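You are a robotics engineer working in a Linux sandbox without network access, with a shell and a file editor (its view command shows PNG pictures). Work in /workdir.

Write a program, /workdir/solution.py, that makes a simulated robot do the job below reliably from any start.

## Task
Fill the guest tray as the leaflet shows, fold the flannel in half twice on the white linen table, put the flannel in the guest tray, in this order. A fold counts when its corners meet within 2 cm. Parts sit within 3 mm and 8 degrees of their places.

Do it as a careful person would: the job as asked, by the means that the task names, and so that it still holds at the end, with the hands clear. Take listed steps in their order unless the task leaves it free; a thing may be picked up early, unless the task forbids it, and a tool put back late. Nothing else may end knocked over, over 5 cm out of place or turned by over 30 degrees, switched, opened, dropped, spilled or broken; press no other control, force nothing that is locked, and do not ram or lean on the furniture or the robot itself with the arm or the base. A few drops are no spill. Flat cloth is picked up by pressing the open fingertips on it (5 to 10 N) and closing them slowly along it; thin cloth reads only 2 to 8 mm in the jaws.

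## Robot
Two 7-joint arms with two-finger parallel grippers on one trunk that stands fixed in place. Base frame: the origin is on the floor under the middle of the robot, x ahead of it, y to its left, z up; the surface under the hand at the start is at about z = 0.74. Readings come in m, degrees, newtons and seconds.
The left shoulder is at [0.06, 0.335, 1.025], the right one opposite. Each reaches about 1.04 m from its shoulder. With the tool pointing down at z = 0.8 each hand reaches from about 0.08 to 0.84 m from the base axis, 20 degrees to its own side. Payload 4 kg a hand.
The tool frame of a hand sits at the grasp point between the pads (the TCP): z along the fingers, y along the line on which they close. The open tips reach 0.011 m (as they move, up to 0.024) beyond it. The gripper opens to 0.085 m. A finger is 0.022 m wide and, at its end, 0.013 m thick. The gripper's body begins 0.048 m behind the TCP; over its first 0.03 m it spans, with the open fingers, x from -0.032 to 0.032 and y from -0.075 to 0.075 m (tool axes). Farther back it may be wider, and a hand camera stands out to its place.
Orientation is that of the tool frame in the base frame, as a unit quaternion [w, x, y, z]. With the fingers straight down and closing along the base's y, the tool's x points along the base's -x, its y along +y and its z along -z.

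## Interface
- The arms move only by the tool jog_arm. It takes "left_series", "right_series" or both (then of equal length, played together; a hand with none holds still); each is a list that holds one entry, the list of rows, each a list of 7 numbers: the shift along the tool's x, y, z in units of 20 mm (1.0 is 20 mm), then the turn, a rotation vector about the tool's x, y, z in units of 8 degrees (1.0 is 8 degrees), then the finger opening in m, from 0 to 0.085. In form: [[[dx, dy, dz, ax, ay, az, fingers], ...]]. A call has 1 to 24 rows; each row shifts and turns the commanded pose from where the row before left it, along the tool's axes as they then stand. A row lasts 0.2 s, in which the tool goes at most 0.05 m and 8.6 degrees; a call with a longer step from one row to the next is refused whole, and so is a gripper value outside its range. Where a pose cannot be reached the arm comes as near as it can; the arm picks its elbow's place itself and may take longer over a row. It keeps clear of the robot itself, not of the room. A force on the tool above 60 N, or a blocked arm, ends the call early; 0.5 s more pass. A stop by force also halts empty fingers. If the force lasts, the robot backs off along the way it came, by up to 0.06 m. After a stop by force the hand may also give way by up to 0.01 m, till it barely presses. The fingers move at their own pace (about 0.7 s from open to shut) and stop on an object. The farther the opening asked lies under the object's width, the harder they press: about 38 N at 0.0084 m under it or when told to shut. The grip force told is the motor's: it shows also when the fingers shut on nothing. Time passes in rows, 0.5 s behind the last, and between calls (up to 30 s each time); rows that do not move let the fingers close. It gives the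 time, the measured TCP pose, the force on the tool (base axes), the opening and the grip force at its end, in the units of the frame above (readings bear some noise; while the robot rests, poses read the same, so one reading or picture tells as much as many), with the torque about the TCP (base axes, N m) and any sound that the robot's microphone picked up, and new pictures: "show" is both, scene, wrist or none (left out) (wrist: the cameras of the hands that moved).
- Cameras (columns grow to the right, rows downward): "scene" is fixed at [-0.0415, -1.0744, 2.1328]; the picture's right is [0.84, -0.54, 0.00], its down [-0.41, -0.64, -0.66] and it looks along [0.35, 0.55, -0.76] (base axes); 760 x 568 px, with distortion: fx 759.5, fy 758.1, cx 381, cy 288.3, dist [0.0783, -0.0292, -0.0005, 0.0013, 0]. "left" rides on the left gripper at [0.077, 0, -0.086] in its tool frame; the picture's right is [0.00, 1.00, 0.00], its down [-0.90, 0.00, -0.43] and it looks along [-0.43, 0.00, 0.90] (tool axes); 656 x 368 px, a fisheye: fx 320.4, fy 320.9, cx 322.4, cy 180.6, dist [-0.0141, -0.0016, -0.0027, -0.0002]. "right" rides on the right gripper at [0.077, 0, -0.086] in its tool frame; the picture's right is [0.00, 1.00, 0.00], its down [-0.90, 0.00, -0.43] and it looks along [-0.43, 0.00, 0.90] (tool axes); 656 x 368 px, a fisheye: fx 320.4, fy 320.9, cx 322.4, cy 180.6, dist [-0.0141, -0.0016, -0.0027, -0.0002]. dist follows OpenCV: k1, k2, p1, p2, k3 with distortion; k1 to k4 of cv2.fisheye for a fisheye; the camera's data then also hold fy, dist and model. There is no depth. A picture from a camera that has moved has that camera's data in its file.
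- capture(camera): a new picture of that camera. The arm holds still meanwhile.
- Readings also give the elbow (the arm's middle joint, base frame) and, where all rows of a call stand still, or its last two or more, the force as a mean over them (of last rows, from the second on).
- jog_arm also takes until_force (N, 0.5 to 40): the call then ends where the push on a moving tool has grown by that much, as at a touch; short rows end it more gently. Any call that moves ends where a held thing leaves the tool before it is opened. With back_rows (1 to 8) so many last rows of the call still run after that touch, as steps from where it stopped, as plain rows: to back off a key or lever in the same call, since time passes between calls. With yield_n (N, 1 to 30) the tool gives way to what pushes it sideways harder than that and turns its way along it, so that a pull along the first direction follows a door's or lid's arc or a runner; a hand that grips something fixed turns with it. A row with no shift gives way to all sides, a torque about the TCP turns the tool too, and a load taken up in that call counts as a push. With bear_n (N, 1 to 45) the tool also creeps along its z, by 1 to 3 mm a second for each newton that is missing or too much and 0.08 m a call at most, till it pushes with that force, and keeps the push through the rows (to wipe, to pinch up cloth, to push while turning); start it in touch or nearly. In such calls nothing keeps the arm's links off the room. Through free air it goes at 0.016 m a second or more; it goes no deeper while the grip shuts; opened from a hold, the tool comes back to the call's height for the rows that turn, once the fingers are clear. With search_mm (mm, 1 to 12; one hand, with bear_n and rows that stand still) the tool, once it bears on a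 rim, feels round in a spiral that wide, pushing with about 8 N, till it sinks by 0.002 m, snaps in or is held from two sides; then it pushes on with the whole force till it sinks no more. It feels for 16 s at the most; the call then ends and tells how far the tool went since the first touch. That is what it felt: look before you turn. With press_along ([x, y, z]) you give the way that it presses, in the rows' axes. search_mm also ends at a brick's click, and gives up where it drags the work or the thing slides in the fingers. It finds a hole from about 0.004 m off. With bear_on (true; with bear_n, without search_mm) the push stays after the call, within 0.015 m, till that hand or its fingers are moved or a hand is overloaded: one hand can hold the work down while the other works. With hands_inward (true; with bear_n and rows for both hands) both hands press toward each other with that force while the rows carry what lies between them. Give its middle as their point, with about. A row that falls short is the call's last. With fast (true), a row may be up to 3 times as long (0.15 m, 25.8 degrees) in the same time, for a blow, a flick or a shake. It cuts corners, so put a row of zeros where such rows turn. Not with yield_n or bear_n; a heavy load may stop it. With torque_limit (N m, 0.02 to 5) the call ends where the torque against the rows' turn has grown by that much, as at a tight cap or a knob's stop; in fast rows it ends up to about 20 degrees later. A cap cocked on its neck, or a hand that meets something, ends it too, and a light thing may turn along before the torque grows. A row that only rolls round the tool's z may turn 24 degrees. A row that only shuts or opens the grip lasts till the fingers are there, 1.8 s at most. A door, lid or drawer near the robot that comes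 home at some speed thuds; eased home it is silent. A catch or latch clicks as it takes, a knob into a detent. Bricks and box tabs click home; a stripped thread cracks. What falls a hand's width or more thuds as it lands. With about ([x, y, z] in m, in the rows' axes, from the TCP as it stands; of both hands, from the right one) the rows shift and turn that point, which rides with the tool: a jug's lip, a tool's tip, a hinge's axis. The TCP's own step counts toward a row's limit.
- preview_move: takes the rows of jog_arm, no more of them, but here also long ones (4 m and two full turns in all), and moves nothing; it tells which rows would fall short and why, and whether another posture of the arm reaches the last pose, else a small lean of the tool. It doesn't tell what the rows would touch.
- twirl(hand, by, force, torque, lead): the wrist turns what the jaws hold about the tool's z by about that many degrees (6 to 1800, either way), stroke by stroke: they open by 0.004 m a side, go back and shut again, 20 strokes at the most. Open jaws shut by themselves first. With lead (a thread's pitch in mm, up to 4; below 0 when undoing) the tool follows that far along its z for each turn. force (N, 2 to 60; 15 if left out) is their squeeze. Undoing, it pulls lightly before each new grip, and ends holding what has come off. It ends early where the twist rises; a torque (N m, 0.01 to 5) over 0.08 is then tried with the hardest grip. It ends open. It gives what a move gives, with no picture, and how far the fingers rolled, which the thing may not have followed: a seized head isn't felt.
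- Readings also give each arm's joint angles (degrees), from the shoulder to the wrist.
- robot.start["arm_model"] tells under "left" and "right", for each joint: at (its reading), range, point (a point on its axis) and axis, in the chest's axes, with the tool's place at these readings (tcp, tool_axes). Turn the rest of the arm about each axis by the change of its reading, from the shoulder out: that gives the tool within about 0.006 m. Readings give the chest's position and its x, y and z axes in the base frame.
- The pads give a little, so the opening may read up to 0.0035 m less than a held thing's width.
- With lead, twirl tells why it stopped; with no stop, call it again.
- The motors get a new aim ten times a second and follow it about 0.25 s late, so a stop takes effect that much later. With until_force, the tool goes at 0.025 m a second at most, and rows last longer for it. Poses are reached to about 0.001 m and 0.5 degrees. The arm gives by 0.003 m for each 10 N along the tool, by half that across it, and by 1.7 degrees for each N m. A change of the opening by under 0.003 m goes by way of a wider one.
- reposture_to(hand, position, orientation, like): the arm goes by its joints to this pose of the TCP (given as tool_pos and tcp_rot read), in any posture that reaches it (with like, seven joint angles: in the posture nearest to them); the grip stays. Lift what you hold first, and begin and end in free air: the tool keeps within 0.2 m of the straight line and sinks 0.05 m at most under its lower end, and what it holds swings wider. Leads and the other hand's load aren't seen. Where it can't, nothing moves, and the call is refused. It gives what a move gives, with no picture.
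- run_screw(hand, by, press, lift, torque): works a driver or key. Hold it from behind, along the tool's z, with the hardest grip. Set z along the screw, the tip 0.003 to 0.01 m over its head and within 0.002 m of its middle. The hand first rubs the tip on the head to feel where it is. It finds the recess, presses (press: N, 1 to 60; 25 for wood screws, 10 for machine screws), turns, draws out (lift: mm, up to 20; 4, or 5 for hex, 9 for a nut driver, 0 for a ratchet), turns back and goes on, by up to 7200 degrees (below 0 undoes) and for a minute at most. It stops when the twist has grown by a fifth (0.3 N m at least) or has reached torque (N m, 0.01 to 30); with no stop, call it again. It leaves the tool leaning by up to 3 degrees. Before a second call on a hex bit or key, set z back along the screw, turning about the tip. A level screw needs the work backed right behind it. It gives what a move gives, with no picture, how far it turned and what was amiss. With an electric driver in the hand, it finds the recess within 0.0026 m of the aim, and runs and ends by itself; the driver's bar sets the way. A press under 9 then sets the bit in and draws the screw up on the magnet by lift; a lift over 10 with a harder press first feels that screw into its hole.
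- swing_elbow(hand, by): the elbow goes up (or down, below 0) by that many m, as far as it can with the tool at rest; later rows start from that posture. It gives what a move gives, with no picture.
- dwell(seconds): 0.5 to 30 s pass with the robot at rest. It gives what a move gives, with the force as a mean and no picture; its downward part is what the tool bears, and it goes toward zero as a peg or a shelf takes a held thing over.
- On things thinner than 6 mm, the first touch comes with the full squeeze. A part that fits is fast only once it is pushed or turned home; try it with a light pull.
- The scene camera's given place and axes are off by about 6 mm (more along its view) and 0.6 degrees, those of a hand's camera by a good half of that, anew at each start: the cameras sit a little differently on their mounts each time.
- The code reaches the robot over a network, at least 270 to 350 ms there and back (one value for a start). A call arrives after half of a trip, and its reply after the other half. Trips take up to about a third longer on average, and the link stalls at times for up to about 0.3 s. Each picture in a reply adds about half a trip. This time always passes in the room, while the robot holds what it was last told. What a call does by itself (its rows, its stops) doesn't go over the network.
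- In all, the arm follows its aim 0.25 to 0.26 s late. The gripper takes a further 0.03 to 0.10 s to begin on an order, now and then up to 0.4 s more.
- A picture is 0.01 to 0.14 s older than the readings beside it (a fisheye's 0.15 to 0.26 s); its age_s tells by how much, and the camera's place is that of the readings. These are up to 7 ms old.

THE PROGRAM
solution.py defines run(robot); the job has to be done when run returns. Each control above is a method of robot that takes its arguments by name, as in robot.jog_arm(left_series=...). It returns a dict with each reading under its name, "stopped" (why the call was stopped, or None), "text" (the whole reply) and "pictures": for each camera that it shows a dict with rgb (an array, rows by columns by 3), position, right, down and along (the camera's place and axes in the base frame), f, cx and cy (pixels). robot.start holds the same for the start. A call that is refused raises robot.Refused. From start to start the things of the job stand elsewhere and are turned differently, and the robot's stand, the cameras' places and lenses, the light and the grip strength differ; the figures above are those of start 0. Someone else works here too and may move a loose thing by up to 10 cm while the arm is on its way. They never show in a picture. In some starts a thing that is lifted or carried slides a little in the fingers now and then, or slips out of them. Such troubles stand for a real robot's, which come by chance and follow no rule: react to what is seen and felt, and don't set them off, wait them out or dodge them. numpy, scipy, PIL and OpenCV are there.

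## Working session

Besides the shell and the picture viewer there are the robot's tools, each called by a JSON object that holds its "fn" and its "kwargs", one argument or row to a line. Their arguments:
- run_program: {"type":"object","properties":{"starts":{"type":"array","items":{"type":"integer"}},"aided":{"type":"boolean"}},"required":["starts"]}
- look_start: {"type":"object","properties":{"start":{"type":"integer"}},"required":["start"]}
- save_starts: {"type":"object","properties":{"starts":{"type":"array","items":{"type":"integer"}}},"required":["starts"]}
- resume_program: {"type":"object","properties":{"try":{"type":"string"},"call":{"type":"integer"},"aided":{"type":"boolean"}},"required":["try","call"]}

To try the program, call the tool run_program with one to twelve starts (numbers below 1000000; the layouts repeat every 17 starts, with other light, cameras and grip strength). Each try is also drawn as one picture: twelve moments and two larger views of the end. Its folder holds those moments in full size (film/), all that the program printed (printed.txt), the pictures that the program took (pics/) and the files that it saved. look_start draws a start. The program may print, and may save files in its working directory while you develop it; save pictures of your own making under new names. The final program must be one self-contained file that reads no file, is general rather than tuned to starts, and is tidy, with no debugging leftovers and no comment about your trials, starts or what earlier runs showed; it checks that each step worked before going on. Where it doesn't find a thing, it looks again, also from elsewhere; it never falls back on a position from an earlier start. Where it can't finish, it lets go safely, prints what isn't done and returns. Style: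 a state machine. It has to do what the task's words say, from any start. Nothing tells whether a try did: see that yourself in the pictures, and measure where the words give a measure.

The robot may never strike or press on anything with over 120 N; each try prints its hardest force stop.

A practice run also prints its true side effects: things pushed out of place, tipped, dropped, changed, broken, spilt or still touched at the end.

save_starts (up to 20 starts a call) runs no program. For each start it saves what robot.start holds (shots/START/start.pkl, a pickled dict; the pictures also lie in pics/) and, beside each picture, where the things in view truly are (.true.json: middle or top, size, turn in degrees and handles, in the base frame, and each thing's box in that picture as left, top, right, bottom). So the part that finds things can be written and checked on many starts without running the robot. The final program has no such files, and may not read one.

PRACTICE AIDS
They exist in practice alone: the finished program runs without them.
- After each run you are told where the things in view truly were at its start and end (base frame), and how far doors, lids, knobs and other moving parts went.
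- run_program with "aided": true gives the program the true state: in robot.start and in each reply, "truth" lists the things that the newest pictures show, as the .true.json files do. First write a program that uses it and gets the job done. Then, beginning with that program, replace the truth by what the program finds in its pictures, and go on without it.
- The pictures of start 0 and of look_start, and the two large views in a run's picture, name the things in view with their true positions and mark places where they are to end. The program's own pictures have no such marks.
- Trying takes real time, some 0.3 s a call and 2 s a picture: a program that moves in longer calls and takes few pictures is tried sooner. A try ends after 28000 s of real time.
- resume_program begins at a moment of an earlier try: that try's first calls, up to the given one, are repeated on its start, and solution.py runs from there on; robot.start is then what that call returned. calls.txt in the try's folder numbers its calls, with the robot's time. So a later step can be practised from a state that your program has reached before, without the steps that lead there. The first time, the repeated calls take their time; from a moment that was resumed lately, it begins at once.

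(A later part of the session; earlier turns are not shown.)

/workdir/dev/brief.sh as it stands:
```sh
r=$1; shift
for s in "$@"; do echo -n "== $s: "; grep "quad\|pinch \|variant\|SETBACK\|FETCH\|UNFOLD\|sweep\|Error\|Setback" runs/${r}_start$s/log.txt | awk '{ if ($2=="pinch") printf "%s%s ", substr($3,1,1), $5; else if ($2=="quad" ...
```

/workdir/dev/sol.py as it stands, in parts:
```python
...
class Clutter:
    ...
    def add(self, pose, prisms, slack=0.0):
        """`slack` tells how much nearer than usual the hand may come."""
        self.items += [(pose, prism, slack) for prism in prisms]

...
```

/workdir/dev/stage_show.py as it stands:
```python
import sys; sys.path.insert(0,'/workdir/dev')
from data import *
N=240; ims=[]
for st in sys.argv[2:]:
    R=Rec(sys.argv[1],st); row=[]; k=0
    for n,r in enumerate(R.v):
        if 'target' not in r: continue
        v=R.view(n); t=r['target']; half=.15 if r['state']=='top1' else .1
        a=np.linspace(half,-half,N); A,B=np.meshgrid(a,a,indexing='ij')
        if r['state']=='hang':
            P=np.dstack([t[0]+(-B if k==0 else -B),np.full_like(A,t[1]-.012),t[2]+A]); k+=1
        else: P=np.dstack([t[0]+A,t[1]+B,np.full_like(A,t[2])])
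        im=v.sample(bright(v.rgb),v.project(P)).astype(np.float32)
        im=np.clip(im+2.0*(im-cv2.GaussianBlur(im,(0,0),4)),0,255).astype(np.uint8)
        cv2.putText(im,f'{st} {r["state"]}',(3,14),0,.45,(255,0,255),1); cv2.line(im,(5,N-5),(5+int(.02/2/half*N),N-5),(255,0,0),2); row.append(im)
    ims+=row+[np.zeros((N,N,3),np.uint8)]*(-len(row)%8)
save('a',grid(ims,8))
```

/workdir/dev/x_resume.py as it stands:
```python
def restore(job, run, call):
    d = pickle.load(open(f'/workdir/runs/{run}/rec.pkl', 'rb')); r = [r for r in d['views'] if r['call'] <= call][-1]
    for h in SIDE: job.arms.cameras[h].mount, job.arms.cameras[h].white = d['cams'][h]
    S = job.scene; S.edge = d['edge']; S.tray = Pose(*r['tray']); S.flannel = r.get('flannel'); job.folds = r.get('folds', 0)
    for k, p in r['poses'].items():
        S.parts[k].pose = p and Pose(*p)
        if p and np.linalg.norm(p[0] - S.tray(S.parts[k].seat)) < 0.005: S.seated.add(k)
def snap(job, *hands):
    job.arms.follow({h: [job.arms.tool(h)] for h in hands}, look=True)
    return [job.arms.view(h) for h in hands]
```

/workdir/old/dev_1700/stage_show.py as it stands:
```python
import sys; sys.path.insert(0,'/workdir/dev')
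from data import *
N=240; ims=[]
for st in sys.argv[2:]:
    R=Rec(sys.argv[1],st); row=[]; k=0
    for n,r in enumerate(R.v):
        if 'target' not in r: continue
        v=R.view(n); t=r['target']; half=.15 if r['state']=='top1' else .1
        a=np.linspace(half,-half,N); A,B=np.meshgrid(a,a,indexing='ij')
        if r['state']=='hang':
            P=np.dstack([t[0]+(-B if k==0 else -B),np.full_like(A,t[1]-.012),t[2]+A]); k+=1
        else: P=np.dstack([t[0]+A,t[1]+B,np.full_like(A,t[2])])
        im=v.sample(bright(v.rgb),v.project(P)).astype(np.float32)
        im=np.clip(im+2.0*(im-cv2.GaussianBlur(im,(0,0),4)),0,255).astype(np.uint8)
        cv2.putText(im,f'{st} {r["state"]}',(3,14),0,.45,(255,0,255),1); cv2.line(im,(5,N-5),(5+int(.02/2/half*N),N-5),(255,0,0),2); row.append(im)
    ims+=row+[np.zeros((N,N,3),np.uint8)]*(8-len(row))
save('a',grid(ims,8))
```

{"fn": "run_program", "kwargs": {
  "starts": [0,5,8,10,12,14],
  "aided": true
}}

```text
start 0: the program ran to its end; ended at 188 s after 57 calls; force stops 0; side effects: guest flannel is still touched; picture: runs/042_start0/film.png
truly, at the start (base frame, m): guest tray middle [0.603, -0.04, 0.754], turned -71.0 degrees; guest soap dish middle [0.428, -0.256, 0.753], turned -95.0 degrees; guest soap middle [0.385, -0.364, 0.751], turned -47.0 degrees; rinsing tumbler middle [0.707, -0.283, 0.783], turned -47.0 degrees; cotton pad jar middle [0.825, -0.258, 0.763], turned 97.0 degrees; jar lid middle [0.529, -0.511, 0.755], turned -13.0 degrees; small shampoo bottle middle [0.563, -0.401, 0.78], turned -155.0 degrees; small conditioner bottle middle [0.699, -0.464, 0.78], turned 71.0 degrees; small lotion bottle middle [0.456, -0.4, 0.78], turned 4.0 degrees; flannel middle [0.632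, 0.219, 0.758]; white linen table top [0.685, 0.05, 0.74], turned 90.0 degrees; guest tray top [0.527, -0.065, 0.746], turned -71.0 degrees; guest tray leaflet middle [0.929, 0.05, 0.873], turned -90.0 degrees
truly, at the end (base frame, m): guest tray middle [0.603, -0.04, 0.754], turned -71.0 degrees; guest soap dish middle [0.428, -0.256, 0.753], turned -95.0 degrees; guest soap middle [0.385, -0.364, 0.751], turned -47.0 degrees; rinsing tumbler middle [0.707, -0.283, 0.783], turned -47.0 degrees; cotton pad jar middle [0.825, -0.258, 0.763], turned 97.0 degrees; jar lid middle [0.529, -0.511, 0.755], turned -13.0 degrees; small shampoo bottle middle [0.563, -0.401, 0.78], turned -155.0 degrees; small conditioner bottle middle [0.699, -0.464, 0.78], turned 71.0 degrees; small lotion bottle middle [0.456, -0.4, 0.78], turned 4.0 degrees; flannel middle [0.586, 0.299, 0.748]; white linen table top [0.685, 0.05, 0.74], turned 90.0 degrees; guest tray top [0.527, -0.065, 0.746], turned -71.0 degrees; guest tray leaflet middle [0.929, 0.05, 0.873], turned -90.0 degrees
EXC NameError("name 'snap' is not defined")

start 5: the program ran to its end; ended at 207 s after 59 calls; force stops 0; side effects: guest flannel is still touched; picture: runs/042_start5/film.png
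truly, at the start (base frame, m): guest tray middle [0.614, -0.087, 0.754], turned 75.0 degrees; guest soap dish middle [0.475, -0.342, 0.753], turned -18.0 degrees; guest soap middle [0.604, -0.548, 0.751], turned -155.0 degrees; rinsing tumbler middle [0.92, -0.328, 0.783], turned -111.0 degrees; cotton pad jar middle [0.573, -0.343, 0.763], turned 11.0 degrees; jar lid middle [0.742, -0.427, 0.755], turned -160.0 degrees; small shampoo bottle middle [0.798, -0.353, 0.78], turned -140.0 degrees; small conditioner bottle middle [0.646, -0.363, 0.78], turned 55.0 degrees; small lotion bottle middle [0.583, -0.422, 0.78], turned 169.0 degrees; flannel middle [0.592, 0.209, 0.755]; white linen table top [0.735, 0.0, 0.74], turned 90.0 degrees; guest tray top [0.692, -0.107, 0.746], turned 75.0 degrees
truly, at the end (base frame, m): guest tray middle [0.614, -0.087, 0.754], turned 75.0 degrees; guest soap dish middle [0.475, -0.342, 0.753], turned -18.0 degrees; guest soap middle [0.604, -0.548, 0.751], turned -155.0 degrees; rinsing tumbler middle [0.92, -0.328, 0.783], turned -111.0 degrees; cotton pad jar middle [0.573, -0.343, 0.763], turned 11.0 degrees; jar lid middle [0.742, -0.427, 0.755], turned -160.0 degrees; small shampoo bottle middle [0.798, -0.353, 0.78], turned -140.0 degrees; small conditioner bottle middle [0.646, -0.363, 0.78], turned 55.0 degrees; small lotion bottle middle [0.583, -0.422, 0.78], turned 169.0 degrees; flannel middle [0.641, 0.24, 0.747]; white linen table top [0.735, 0.0, 0.74], turned 90.0 degrees; guest tray top [0.692, -0.107, 0.746], turned 75.0 degrees; guest tray leaflet middle [0.949, 0.046, 0.873], turned -95.0 degrees
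EXC NameError("name 'snap' is not defined")

start 8: the program ran to its end; ended at 168 s after 47 calls; force stops 0; side effects: guest flannel is still touched; picture: runs/042_start8/film.png
truly, at the start (base frame, m): guest tray middle [0.605, -0.124, 0.754], turned -72.0 degrees; guest soap dish middle [0.546, -0.336, 0.753], turned -160.0 degrees; guest soap middle [0.424, -0.413, 0.751], turned -66.0 degrees; rinsing tumbler middle [0.533, -0.446, 0.783], turned 99.0 degrees; cotton pad jar middle [0.413, -0.558, 0.763], turned 98.0 degrees; jar lid middle [0.834, -0.325, 0.755], turned -29.0 degrees; small shampoo bottle middle [0.353, -0.473, 0.78], turned 103.0 degrees; small conditioner bottle middle [0.667, -0.425, 0.78], turned 94.0 degrees; small lotion bottle middle [0.4, -0.347, 0.78], turned -89.0 degrees; flannel middle [0.503, 0.083, 0.757]; white linen table top [0.685, -0.05, 0.74], turned 90.0 degrees; guest tray top [0.528, -0.149, 0.746], turned -72.0 degrees
truly, at the end (base frame, m): guest tray middle [0.605, -0.124, 0.754], turned -72.0 degrees; guest soap dish middle [0.546, -0.336, 0.753], turned -160.0 degrees; guest soap middle [0.424, -0.413, 0.751], turned -66.0 degrees; rinsing tumbler middle [0.533, -0.446, 0.783], turned 99.0 degrees; cotton pad jar middle [0.413, -0.558, 0.763], turned 98.0 degrees; jar lid middle [0.834, -0.325, 0.755], turned -29.0 degrees; small shampoo bottle middle [0.353, -0.473, 0.78], turned 103.0 degrees; small conditioner bottle middle [0.667, -0.425, 0.78], turned 94.0 degrees; small lotion bottle middle [0.4, -0.347, 0.78], turned -89.0 degrees; flannel middle [0.59, 0.206, 0.748]; white linen table top [0.685, -0.05, 0.74], turned 90.0 degrees; guest tray top [0.528, -0.149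, 0.746], turned -72.0 degrees; guest tray leaflet middle [0.928, -0.029, 0.873], turned -90.0 degrees
EXC NameError("name 'snap' is not defined")

start 10: the program ran to its end; ended at 194 s after 56 calls; force stops 0; side effects: guest flannel is still touched; picture: runs/042_start10/film.png
truly, at the start (base frame, m): guest tray middle [0.61, -0.04, 0.754], turned -89.0 degrees; guest soap dish middle [0.522, -0.211, 0.753], turned 70.0 degrees; guest soap middle [0.509, -0.37, 0.751], turned -166.0 degrees; rinsing tumbler middle [0.867, -0.32, 0.783], turned -167.0 degrees; cotton pad jar middle [0.567, -0.453, 0.763], turned -130.0 degrees; jar lid middle [0.689, -0.235, 0.755], turned -103.0 degrees; small shampoo bottle middle [0.772, -0.32, 0.78], turned 60.0 degrees; small conditioner bottle middle [0.581, -0.354, 0.78], turned 81.0 degrees; small lotion bottle middle [0.764, -0.406, 0.78], turned -88.0 degrees; flannel middle [0.645, 0.327, 0.756]; white linen table top [0.735, 0.1, 0.74], turned 90.0 degrees; guest tray top [0.529, -0.042, 0.746], turned -89.0 degrees
truly, at the end (base frame, m): guest tray middle [0.61, -0.04, 0.754], turned -89.0 degrees; guest soap dish middle [0.522, -0.211, 0.753], turned 70.0 degrees; guest soap middle [0.509, -0.37, 0.751], turned -166.0 degrees; rinsing tumbler middle [0.867, -0.32, 0.783], turned -167.0 degrees; cotton pad jar middle [0.567, -0.453, 0.763], turned -130.0 degrees; jar lid middle [0.689, -0.235, 0.755], turned -103.0 degrees; small shampoo bottle middle [0.772, -0.32, 0.78], turned 60.0 degrees; small conditioner bottle middle [0.581, -0.354, 0.78], turned 81.0 degrees; small lotion bottle middle [0.764, -0.406, 0.78], turned -88.0 degrees; flannel middle [0.638, 0.27,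 0.747]; white linen table top [0.735, 0.1, 0.74], turned 90.0 degrees; guest tray top [0.529, -0.042, 0.746], turned -89.0 degrees; guest tray leaflet middle [0.942, 0.031, 0.873], turned -99.0 degrees
EXC NameError("name 'snap' is not defined")

start 12: the program ran to its end; ended at 191 s after 57 calls; force stops 0; side effects: guest flannel is still touched; picture: runs/042_start12/film.png
truly, at the start (base frame, m): guest tray middle [0.568, -0.06, 0.754], turned -103.0 degrees; guest soap dish middle [0.398, -0.266, 0.753], turned -120.0 degrees; guest soap middle [0.602, -0.375, 0.751], turned -165.0 degrees; rinsing tumbler middle [0.758, -0.337, 0.783], turned 121.0 degrees; cotton pad jar middle [0.669, -0.453, 0.763], turned 61.0 degrees; jar lid middle [0.521, -0.305, 0.755], turned 18.0 degrees; small shampoo bottle middle [0.382, -0.377, 0.78], turned 162.0 degrees; small conditioner bottle middle [0.594, -0.232, 0.78], turned -31.0 degrees; small lotion bottle middle [0.631, -0.302, 0.78], turned -94.0 degrees; flannel middle [0.569, 0.277, 0.757]; white linen table top [0.685, 0.05, 0.74], turned 90.0 degrees; guest tray top [0.489, -0.043, 0.746], turned -103.0 degrees; guest tray leaflet middle [0.908, -0.036, 0.873], turned -88.0 degrees
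truly, at the end (base frame, m): guest tray middle [0.568, -0.06, 0.754], turned -103.0 degrees; guest soap dish middle [0.398, -0.266, 0.753], turned -120.0 degrees; guest soap middle [0.602, -0.375, 0.751], turned -165.0 degrees; rinsing tumbler middle [0.758, -0.337, 0.783], turned 121.0 degrees; cotton pad jar middle [0.669, -0.453, 0.763], turned 61.0 degrees; jar lid middle [0.521, -0.305, 0.755], turned 18.0 degrees; small shampoo bottle middle [0.382, -0.377, 0.78], turned 162.0 degrees; small conditioner bottle middle [0.594, -0.232, 0.78], turned -31.0 degrees; small lotion bottle middle [0.631, -0.302, 0.78], turned -94.0 degrees; flannel middle [0.588, 0.264, 0.747]; white linen table top [0.685, 0.05, 0.74], turned 90.0 degrees; guest tray top [0.489, -0.043, 0.746], turned -103.0 degrees; guest tray leaflet middle [0.908, -0.036, 0.873], turned -88.0 degrees
EXC NameError("name 'snap' is not defined")

start 14: the program ran to its end; ended at 168 s after 47 calls; force stops 0; side effects: guest flannel is still touched; picture: runs/042_start14/film.png
truly, at the start (base frame, m): guest tray middle [0.588, -0.033, 0.754], turned -90.0 degrees; guest soap dish middle [0.39, -0.198, 0.753], turned -8.0 degrees; guest soap middle [0.428, -0.448, 0.751], turned -154.0 degrees; rinsing tumbler middle [0.63, -0.338, 0.783], turned -85.0 degrees; cotton pad jar middle [0.748, -0.402, 0.763], turned 24.0 degrees; jar lid middle [0.48, -0.204, 0.755], turned -6.0 degrees; small shampoo bottle middle [0.627, -0.259, 0.78], turned 81.0 degrees; small conditioner bottle middle [0.528, -0.364, 0.78], turned 97.0 degrees; small lotion bottle middle [0.412, -0.337, 0.78], turned -82.0 degrees; flannel middle [0.63, 0.277, 0.755]; white linen table top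 [0.685, 0.05, 0.74], turned 90.0 degrees; guest tray top [0.507, -0.034, 0.746], turned -90.0 degrees
truly, at the end (base frame, m): guest tray middle [0.588, -0.033, 0.754], turned -90.0 degrees; guest soap dish middle [0.39, -0.198, 0.753], turned -8.0 degrees; guest soap middle [0.428, -0.448, 0.751], turned -154.0 degrees; rinsing tumbler middle [0.63, -0.338, 0.783], turned -85.0 degrees; cotton pad jar middle [0.748, -0.402, 0.763], turned 24.0 degrees; jar lid middle [0.48, -0.204, 0.755], turned -6.0 degrees; small shampoo bottle middle [0.627, -0.259, 0.78], turned 81.0 degrees; small conditioner bottle middle [0.528, -0.364, 0.78], turned 97.0 degrees; small lotion bottle middle [0.412, -0.337, 0.78], turned -82.0 degrees; flannel middle [0.592, 0.264, 0.747]; white linen table top [0.685, 0.05, 0.74], turned 90.0 degrees; guest tray top [0.507, -0.034, 0.746], turned -90.0 degrees; guest tray leaflet middle [0.911, 0.155, 0.873], turned -91.0 degrees
EXC NameError("name 'snap' is not defined")
```

```bash
cd /workdir && sh dev/brief.sh 042 0 5 8 10 12 14; cat > dev/lint.py <<'E'
import ast,builtins,sys
t=ast.parse(open(sys.argv[1]).read()); defined=set(dir(builtins)); used={}
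for n in ast.walk(t):
    if isinstance(n,(ast.FunctionDef,ast.ClassDef)): defined.add(n.name)
    elif isinstance(n,ast.arg): defined.add(n.arg)
    elif isinstance(n,ast.alias): defined.add((n.asname or n.name).split('.')[0])
    elif isinstance(n,ast.ExceptHandler) and n.name: defined.add(n.name)
    elif isinstance(n,ast.Name):
        if isinstance(n.ctx,ast.Store): defined.add(n.id)
        else: used[n.id]=n.lineno
for k,l in used.items():
    if k not in defined: print('UNDEFINED',k,l)
attrs={n.attr for n in ast.walk(t) if isinstance(n,ast.Attribute) and isinstance(n.ctx,ast.Store)}
for n in ast.walk(t):
    if isinstance(n,ast.Attribute) and isinstance(n.ctx,ast.Load) and isinstance(n.value,ast.Name) and n.value.id in('self','job','arms','scene') and n.attr not in defined|attrs|{'name','get'}: print('NO ATTR',n.attr,n.lineno)
if len(sys.argv)>2:
    alls={n.attr for n in ast.walk(t) if isinstance(n,ast.Attribute)}|set(used)
    for n in ast.walk(t):
        if isinstance(n,(ast.FunctionDef,ast.ClassDef)) and n.name not in alls and not n.name.startswith('__'): print('unused',n.name,end='; ')
    for n in t.body:
        if isinstance(n,ast.Assign):
            for x in ast.walk(n.targets[0]):
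                if isinstance(x,ast.Name) and x.id not in used: print('unused',x.id,end='; ')
E
echo 'cd /workdir && cat dev/p[1-9]_*.py > dev/sol.py && cat dev/sol.py $1 > solution.py && python3 dev/lint.py solution.py' > dev/build.sh; sh dev/build.sh "dev/x_log.py dev/x_try.py"
```

```text
== 0: q0(a0.45 r17) r8.2 l3.2 q0(a0.97 r5) l6.8 r3.7 q1(267 131 266 130 r3) 
 175.3 sweep 3.5(4.0): arm 27 z 2.2 4.5(4.2): arm 15 z 2.5 5.5(5.0): arm -12 z 2.9 6.5(6.3): arm -24 z 3.1
l8.8 name 'snap' is not defined  | 
== 5: q0(a0.43 r18) r3.1 l2.7 q0(a0.96 r8) l3.2 r2.7 q1(266 135 264 129 r3) 
 195.4 sweep 3.5(3.9): arm 35 z 2.3 4.5(4.2): arm 16 z 2.5 5.5(5.0): arm -6 z 2.9 6.5(6.3): arm -15 z 3.0
l4.7 name 'snap' is not defined  | 
== 8: q0(a0.45 r22) r2.8 l6.7 q0(a0.95 r7) l3.0 r2.7 q1(267 127 260 131 r5) l7.8 name 'snap' is not defined  | 
== 10: q0(a0.43 r21) r3.7 l3.4 q0(a0.97 r5) l4.8 r3.3 q1(269 127 263 136 r4) 
 181.2 sweep 3.5(3.9): arm 23 z 2.2 4.5(4.4): arm 14 z 2.4 5.5(4.8): arm -6 z 2.4 6.5(6.5): arm -28 z 3.2
l9.0 name 'snap' is not defined  | 
== 12: q0(a0.43 r23) r4.1 l3.5 q0(a0.96 r10) l3.1 r3.0 q1(267 132 258 128 r4) 
 178.6 sweep 3.5(3.9): arm 22 z 2.2 4.5(4.4): arm 22 z 2.3 5.5(4.8): arm -3 z 2.6 6.5(6.2): arm -22 z 2.8
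l10.8 name 'snap' is not defined  | 
== 14: q0(a0.46 r24) r2.8 l2.4 q0(a0.97 r7) l3.9 r2.8 q1(268 130 264 131 r4) l9.3 name 'snap' is not defined  | 
UNDEFINED snap 1729
```

```bash
cd /workdir && sed -i 's/if k == 0 and first < 4: sweep_lean(job, hand, start.*$/pass/' dev/x_try.py && echo 0 > tmp/variant.txt; sh dev/build.sh "dev/x_log.py dev/x_resume.py dev/x_try.py"
```

```text
(no output)
```

{"fn": "run_program", "kwargs": {
  "starts": [0,5,8,10,12,14],
  "aided": true
}}

```text
start 0: the program ran to its end; ended at 461 s after 147 calls; force stops 0; side effects: none; picture: runs/043_start0/film.png
truly, at the start (base frame, m): guest tray middle [0.603, -0.04, 0.754], turned -71.0 degrees; guest soap dish middle [0.428, -0.256, 0.753], turned -95.0 degrees; guest soap middle [0.385, -0.364, 0.751], turned -47.0 degrees; rinsing tumbler middle [0.707, -0.283, 0.783], turned -47.0 degrees; cotton pad jar middle [0.825, -0.258, 0.763], turned 97.0 degrees; jar lid middle [0.529, -0.511, 0.755], turned -13.0 degrees; small shampoo bottle middle [0.563, -0.401, 0.78], turned -155.0 degrees; small conditioner bottle middle [0.699, -0.464, 0.78], turned 71.0 degrees; small lotion bottle middle [0.456, -0.4, 0.78], turned 4.0 degrees; flannel middle [0.632, 0.219, 0.758]; white linen table top [0.685, 0.05, 0.74], turned 90.0 degrees; guest tray top [0.527, -0.065, 0.746], turned -71.0 degrees; guest tray leaflet middle [0.929, 0.05, 0.873], turned -90.0 degrees
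truly, at the end (base frame, m): guest tray middle [0.603, -0.04, 0.754], turned -71.0 degrees; guest soap dish middle [0.428, -0.256, 0.753], turned -95.0 degrees; guest soap middle [0.385, -0.364, 0.751], turned -47.0 degrees; rinsing tumbler middle [0.707, -0.283, 0.783], turned -47.0 degrees; cotton pad jar middle [0.825, -0.258, 0.763], turned 97.0 degrees; jar lid middle [0.529, -0.511, 0.755], turned -13.0 degrees; small shampoo bottle middle [0.563, -0.401, 0.78], turned -155.0 degrees; small conditioner bottle middle [0.699, -0.464, 0.78], turned 71.0 degrees; small lotion bottle middle [0.456, -0.4, 0.78], turned 4.0 degrees; flannel middle [0.532, -0.053, 0.759]; white linen table top [0.685, 0.05, 0.74], turned 90.0 degrees; guest tray top [0.527, -0.065, 0.746], turned -71.0 degrees
UNFOLD: the fingers did not catch the flannel

start 5: the program ran to its end; ended at 317 s after 97 calls; force stops 0; side effects: none; picture: runs/043_start5/film.png
truly, at the start (base frame, m): guest tray middle [0.614, -0.087, 0.754], turned 75.0 degrees; guest soap dish middle [0.475, -0.342, 0.753], turned -18.0 degrees; guest soap middle [0.604, -0.548, 0.751], turned -155.0 degrees; rinsing tumbler middle [0.92, -0.328, 0.783], turned -111.0 degrees; cotton pad jar middle [0.573, -0.343, 0.763], turned 11.0 degrees; jar lid middle [0.742, -0.427, 0.755], turned -160.0 degrees; small shampoo bottle middle [0.798, -0.353, 0.78], turned -140.0 degrees; small conditioner bottle middle [0.646, -0.363, 0.78], turned 55.0 degrees; small lotion bottle middle [0.583, -0.422, 0.78], turned 169.0 degrees; flannel middle [0.592, 0.209, 0.755]; white linen table top [0.735, 0.0, 0.74], turned 90.0 degrees; guest tray top [0.692, -0.107, 0.746], turned 75.0 degrees
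truly, at the end (base frame, m): guest tray middle [0.614, -0.087, 0.754], turned 75.0 degrees; guest soap dish middle [0.475, -0.342, 0.753], turned -18.0 degrees; guest soap middle [0.604, -0.548, 0.751], turned -155.0 degrees; rinsing tumbler middle [0.92, -0.328, 0.783], turned -111.0 degrees; cotton pad jar middle [0.573, -0.343, 0.763], turned 11.0 degrees; jar lid middle [0.742, -0.427, 0.755], turned -160.0 degrees; small shampoo bottle middle [0.798, -0.353, 0.78], turned -140.0 degrees; small conditioner bottle middle [0.646, -0.363, 0.78], turned 55.0 degrees; small lotion bottle middle [0.583, -0.422, 0.78], turned 169.0 degrees; flannel middle [0.702, -0.1, 0.759]; white linen table top [0.735, 0.0, 0.74], turned 90.0 degrees; guest tray top [0.692, -0.107, 0.746], turned 75.0 degrees; guest tray leaflet middle [0.949, 0.046, 0.873], turned -95.0 degrees
UNFOLD: the fingers did not catch the flannel

start 8: the program ran to its end; ended at 483 s after 156 calls; force stops 0; side effects: none; picture: runs/043_start8/film.png
truly, at the start (base frame, m): guest tray middle [0.605, -0.124, 0.754], turned -72.0 degrees; guest soap dish middle [0.546, -0.336, 0.753], turned -160.0 degrees; guest soap middle [0.424, -0.413, 0.751], turned -66.0 degrees; rinsing tumbler middle [0.533, -0.446, 0.783], turned 99.0 degrees; cotton pad jar middle [0.413, -0.558, 0.763], turned 98.0 degrees; jar lid middle [0.834, -0.325, 0.755], turned -29.0 degrees; small shampoo bottle middle [0.353, -0.473, 0.78], turned 103.0 degrees; small conditioner bottle middle [0.667, -0.425, 0.78], turned 94.0 degrees; small lotion bottle middle [0.4, -0.347, 0.78], turned -89.0 degrees; flannel middle [0.503, 0.083, 0.757]; white linen table top [0.685, -0.05, 0.74], turned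 90.0 degrees; guest tray top [0.528, -0.149, 0.746], turned -72.0 degrees
truly, at the end (base frame, m): guest tray middle [0.605, -0.124, 0.754], turned -72.0 degrees; guest soap dish middle [0.546, -0.336, 0.753], turned -160.0 degrees; guest soap middle [0.424, -0.413, 0.751], turned -66.0 degrees; rinsing tumbler middle [0.533, -0.446, 0.783], turned 99.0 degrees; cotton pad jar middle [0.413, -0.558, 0.763], turned 98.0 degrees; jar lid middle [0.834, -0.325, 0.755], turned -29.0 degrees; small shampoo bottle middle [0.353, -0.473, 0.78], turned 103.0 degrees; small conditioner bottle middle [0.667, -0.425, 0.78], turned 94.0 degrees; small lotion bottle middle [0.4, -0.347, 0.78], turned -89.0 degrees; flannel middle [0.527, -0.147, 0.76]; white linen table top [0.685, -0.05, 0.74], turned 90.0 degrees; guest tray top [0.528, -0.149, 0.746], turned -72.0 degrees
UNFOLD: the fingers did not catch the flannel

start 10: the program ran to its end; ended at 593 s after 190 calls; force stops 0; side effects: none; picture: runs/043_start10/film.png
truly, at the start (base frame, m): guest tray middle [0.61, -0.04, 0.754], turned -89.0 degrees; guest soap dish middle [0.522, -0.211, 0.753], turned 70.0 degrees; guest soap middle [0.509, -0.37, 0.751], turned -166.0 degrees; rinsing tumbler middle [0.867, -0.32, 0.783], turned -167.0 degrees; cotton pad jar middle [0.567, -0.453, 0.763], turned -130.0 degrees; jar lid middle [0.689, -0.235, 0.755], turned -103.0 degrees; small shampoo bottle middle [0.772, -0.32, 0.78], turned 60.0 degrees; small conditioner bottle middle [0.581, -0.354, 0.78], turned 81.0 degrees; small lotion bottle middle [0.764, -0.406, 0.78], turned -88.0 degrees; flannel middle [0.645, 0.327, 0.756]; white linen table top [0.735, 0.1, 0.74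], turned 90.0 degrees; guest tray top [0.529, -0.042, 0.746], turned -89.0 degrees
truly, at the end (base frame, m): guest tray middle [0.61, -0.04, 0.754], turned -89.0 degrees; guest soap dish middle [0.522, -0.211, 0.753], turned 70.0 degrees; rinsing tumbler middle [0.867, -0.32, 0.783], turned -167.0 degrees; cotton pad jar middle [0.567, -0.453, 0.763], turned -130.0 degrees; jar lid middle [0.689, -0.235, 0.755], turned -103.0 degrees; small shampoo bottle middle [0.772, -0.32, 0.78], turned 60.0 degrees; small conditioner bottle middle [0.581, -0.354, 0.78], turned 81.0 degrees; small lotion bottle middle [0.764, -0.406, 0.78], turned -88.0 degrees; flannel middle [0.531, -0.043, 0.759]; white linen table top [0.735, 0.1, 0.74], turned 90.0 degrees; guest tray top [0.529, -0.042, 0.746], turned -89.0 degrees
SPREAD: stopped in row 4 (left hand): the held thing left the tool; the commanded pose is now the measured one
SPREAD: stopped in row 5 (left hand): the held thing left the tool; the commanded pose is now the measured one
UNFOLD: the fingers did not catch the flannel

start 12: the program ran to its end; ended at 303 s after 96 calls; force stops 0; side effects: none; picture: runs/043_start12/film.png
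truly, at the start (base frame, m): guest tray middle [0.568, -0.06, 0.754], turned -103.0 degrees; guest soap dish middle [0.398, -0.266, 0.753], turned -120.0 degrees; guest soap middle [0.602, -0.375, 0.751], turned -165.0 degrees; rinsing tumbler middle [0.758, -0.337, 0.783], turned 121.0 degrees; cotton pad jar middle [0.669, -0.453, 0.763], turned 61.0 degrees; jar lid middle [0.521, -0.305, 0.755], turned 18.0 degrees; small shampoo bottle middle [0.382, -0.377, 0.78], turned 162.0 degrees; small conditioner bottle middle [0.594, -0.232, 0.78], turned -31.0 degrees; small lotion bottle middle [0.631, -0.302, 0.78], turned -94.0 degrees; flannel middle [0.569, 0.277, 0.757]; white linen table top [0.685, 0.05, 0.74], turned 90.0 degrees; guest tray top [0.489, -0.043, 0.746], turned -103.0 degrees; guest tray leaflet middle [0.908, -0.036, 0.873], turned -88.0 degrees
truly, at the end (base frame, m): guest tray middle [0.568, -0.06, 0.754], turned -103.0 degrees; guest soap dish middle [0.398, -0.266, 0.753], turned -120.0 degrees; guest soap middle [0.602, -0.375, 0.751], turned -165.0 degrees; rinsing tumbler middle [0.758, -0.337, 0.783], turned 121.0 degrees; cotton pad jar middle [0.669, -0.453, 0.763], turned 61.0 degrees; jar lid middle [0.521, -0.305, 0.755], turned 18.0 degrees; small shampoo bottle middle [0.382, -0.377, 0.78], turned 162.0 degrees; small conditioner bottle middle [0.594, -0.232, 0.78], turned -31.0 degrees; small lotion bottle middle [0.631, -0.302, 0.78], turned -94.0 degrees; flannel middle [0.489, -0.042, 0.76]; white linen table top [0.685, 0.05, 0.74], turned 90.0 degrees; guest tray top [0.489, -0.043, 0.746], turned -103.0 degrees; guest tray leaflet middle [0.908, -0.036, 0.873], turned -88.0 degrees
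UNFOLD: the fingers did not catch the flannel

start 14: the program ran to its end; ended at 280 s after 86 calls; force stops 0; side effects: none; picture: runs/043_start14/film.png
truly, at the start (base frame, m): guest tray middle [0.588, -0.033, 0.754], turned -90.0 degrees; guest soap dish middle [0.39, -0.198, 0.753], turned -8.0 degrees; guest soap middle [0.428, -0.448, 0.751], turned -154.0 degrees; rinsing tumbler middle [0.63, -0.338, 0.783], turned -85.0 degrees; cotton pad jar middle [0.748, -0.402, 0.763], turned 24.0 degrees; jar lid middle [0.48, -0.204, 0.755], turned -6.0 degrees; small shampoo bottle middle [0.627, -0.259, 0.78], turned 81.0 degrees; small conditioner bottle middle [0.528, -0.364, 0.78], turned 97.0 degrees; small lotion bottle middle [0.412, -0.337, 0.78], turned -82.0 degrees; flannel middle [0.63, 0.277, 0.755]; white linen table top [0.685, 0.05, 0.74], turned 90.0 degrees; guest tray top [0.507, -0.034, 0.746], turned -90.0 degrees
truly, at the end (base frame, m): guest tray middle [0.588, -0.033, 0.754], turned -90.0 degrees; guest soap dish middle [0.39, -0.198, 0.753], turned -8.0 degrees; guest soap middle [0.428, -0.448, 0.751], turned -154.0 degrees; rinsing tumbler middle [0.63, -0.338, 0.783], turned -85.0 degrees; cotton pad jar middle [0.748, -0.402, 0.763], turned 24.0 degrees; jar lid middle [0.48, -0.204, 0.755], turned -6.0 degrees; small shampoo bottle middle [0.627, -0.259, 0.78], turned 81.0 degrees; small conditioner bottle middle [0.528, -0.364, 0.78], turned 97.0 degrees; small lotion bottle middle [0.412, -0.337, 0.78], turned -82.0 degrees; flannel middle [0.508, -0.037, 0.758]; white linen table top [0.685, 0.05, 0.74], turned 90.0 degrees; guest tray top [0.507, -0.034, 0.746], turned -90.0 degrees
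UNFOLD: the fingers did not catch the flannel
```

```bash
cd /workdir; sh dev/brief.sh 043 0 5 8 10 12 14; python3 dev/stage_show.py 043 0 5 8 10 12 14
```

```text
== 0: q0(a0.45 r18) r6.9 l4.8 q0(a0.97 r10) l3.4 r2.8 q1(268 130 262 127 r4) l9.3 q2(151 136 174 134 r9) l12.5 q2(150 136 168 137 r10) 
  UNFOLD l8.7 r7.9 q0(a0.60 r12) r3.1 l4.1 q0(a0.97 r6) l5.9 r3.5 q1(266 129 263 128 r3) l7.6 q2(140 138 163 132 r5) l8.9 q2(138 135 161 136 r7) 
  UNFOLD l3.5 r0.0 SETBACK the fingers did not catch | q2(138 131 167 135 r9) r10.9 
== 5: q0(a0.44 r18) r3.4 l3.2 q0(a0.96 r8) l2.6 r3.3 q1(265 131 261 130 r3) l11.8 q2(145 139 151 138 r6) 
 216.7 sweep 7.0(7.5): arm 28 z 5.1 8.0(7.7): arm 24 z 5.2 9.0(8.8): arm -6 z 5.8 10.0(9.6): arm -5 z 6.1
l16.9 q2(144 136 152 140 r8) 
  UNFOLD l7.5 r0.1 SETBACK the fingers did not catch | q2(146 135 148 133 r8) r13.2 
== 8: q0(a0.45 r22) r2.8 l6.9 q0(a0.96 r7) l2.9 r2.4 q1(268 126 263 131 r4) l4.4 q2(139 140 162 130 r4) 
 204.7 sweep 7.0(7.5): arm 27 z 5.2 8.0(7.7): arm 16 z 5.5 9.0(8.6): arm 2 z 6.1 10.0(9.8): arm -14 z 6.3
l9.1 q2(136 138 159 132 r6) 
  UNFOLD l4.0 r3.9 q0(a0.47 r21) r2.7 l2.6 q0(a0.96 r7) l2.3 r3.4 q1(267 129 259 129 r9) l6.9 q2(137 130 143 136 r3) l8.4 q2(134 136 142 133 r3) 
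  UNFOLD l4.8 r0.2 SETBACK the fingers did not catch | q2(132 129 146 139 r8) r8.8 
== 10: q0(a0.43 r20) r3.5 l3.9 SETBACK stopped in row 4 (left | q0(a0.45 r20) r3.7 l6.7 q0(a0.95 r11) r2.6 l3.8 q0(a0.98 r4) l3.4 r6.3 q1(267 131 262 133 r3) l11.9 q2(148 138 152 137 r6) 
 282.4 sweep 7.0(7.5): arm 27 z 5.1 8.0(7.9): arm 16 z 5.5 9.0(8.6): arm 1 z 5.7 10.0(9.8): arm -14 z 6.4
l17.7 q2(147 138 151 139 r5) 
  UNFOLD l4.4 r5.0 q0(a0.70 r25) r4.6 l4.0 SETBACK stopped in row 5 (left | q0(a0.70 r23) r3.3 l6.8 q0(a0.98 r5) l5.7 r3.4 q1(269 129 265 129 r5) l4.3 q2(134 134 145 141 r6) l9.5 q2(131 133 143 143 r7) 
  UNFOLD l0.0 SETBACK the fingers did not catch | q2(132 134 143 144 r7) l10.0 
== 12: q0(a0.44 r24) r3.6 l4.0 q0(a0.96 r7) l3.5 r4.1 q1(269 132 263 128 r5) l8.4 q2(146 144 155 130 r10) 
 203.9 sweep 7.0(7.6): arm 18 z 5.1 8.0(7.6): arm 13 z 5.2 9.0(8.7): arm -0 z 5.8 10.0(9.8): arm -23 z 6.4
l17.6 q2(146 141 155 136 r14) 
  UNFOLD l8.2 r0.3 SETBACK the fingers did not catch | q2(148 136 155 138 r19) l18.4 
== 14: q0(a0.46 r23) r2.8 l2.5 q0(a0.97 r5) l3.6 r2.9 q1(268 129 264 131 r4) l9.7 q2(145 139 155 137 r6) l15.9 q2(147 135 152 139 r8) 
  UNFOLD l7.7 r0.1 SETBACK the fingers did not catch | q2(148 135 155 135 r11) l9.6 
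```

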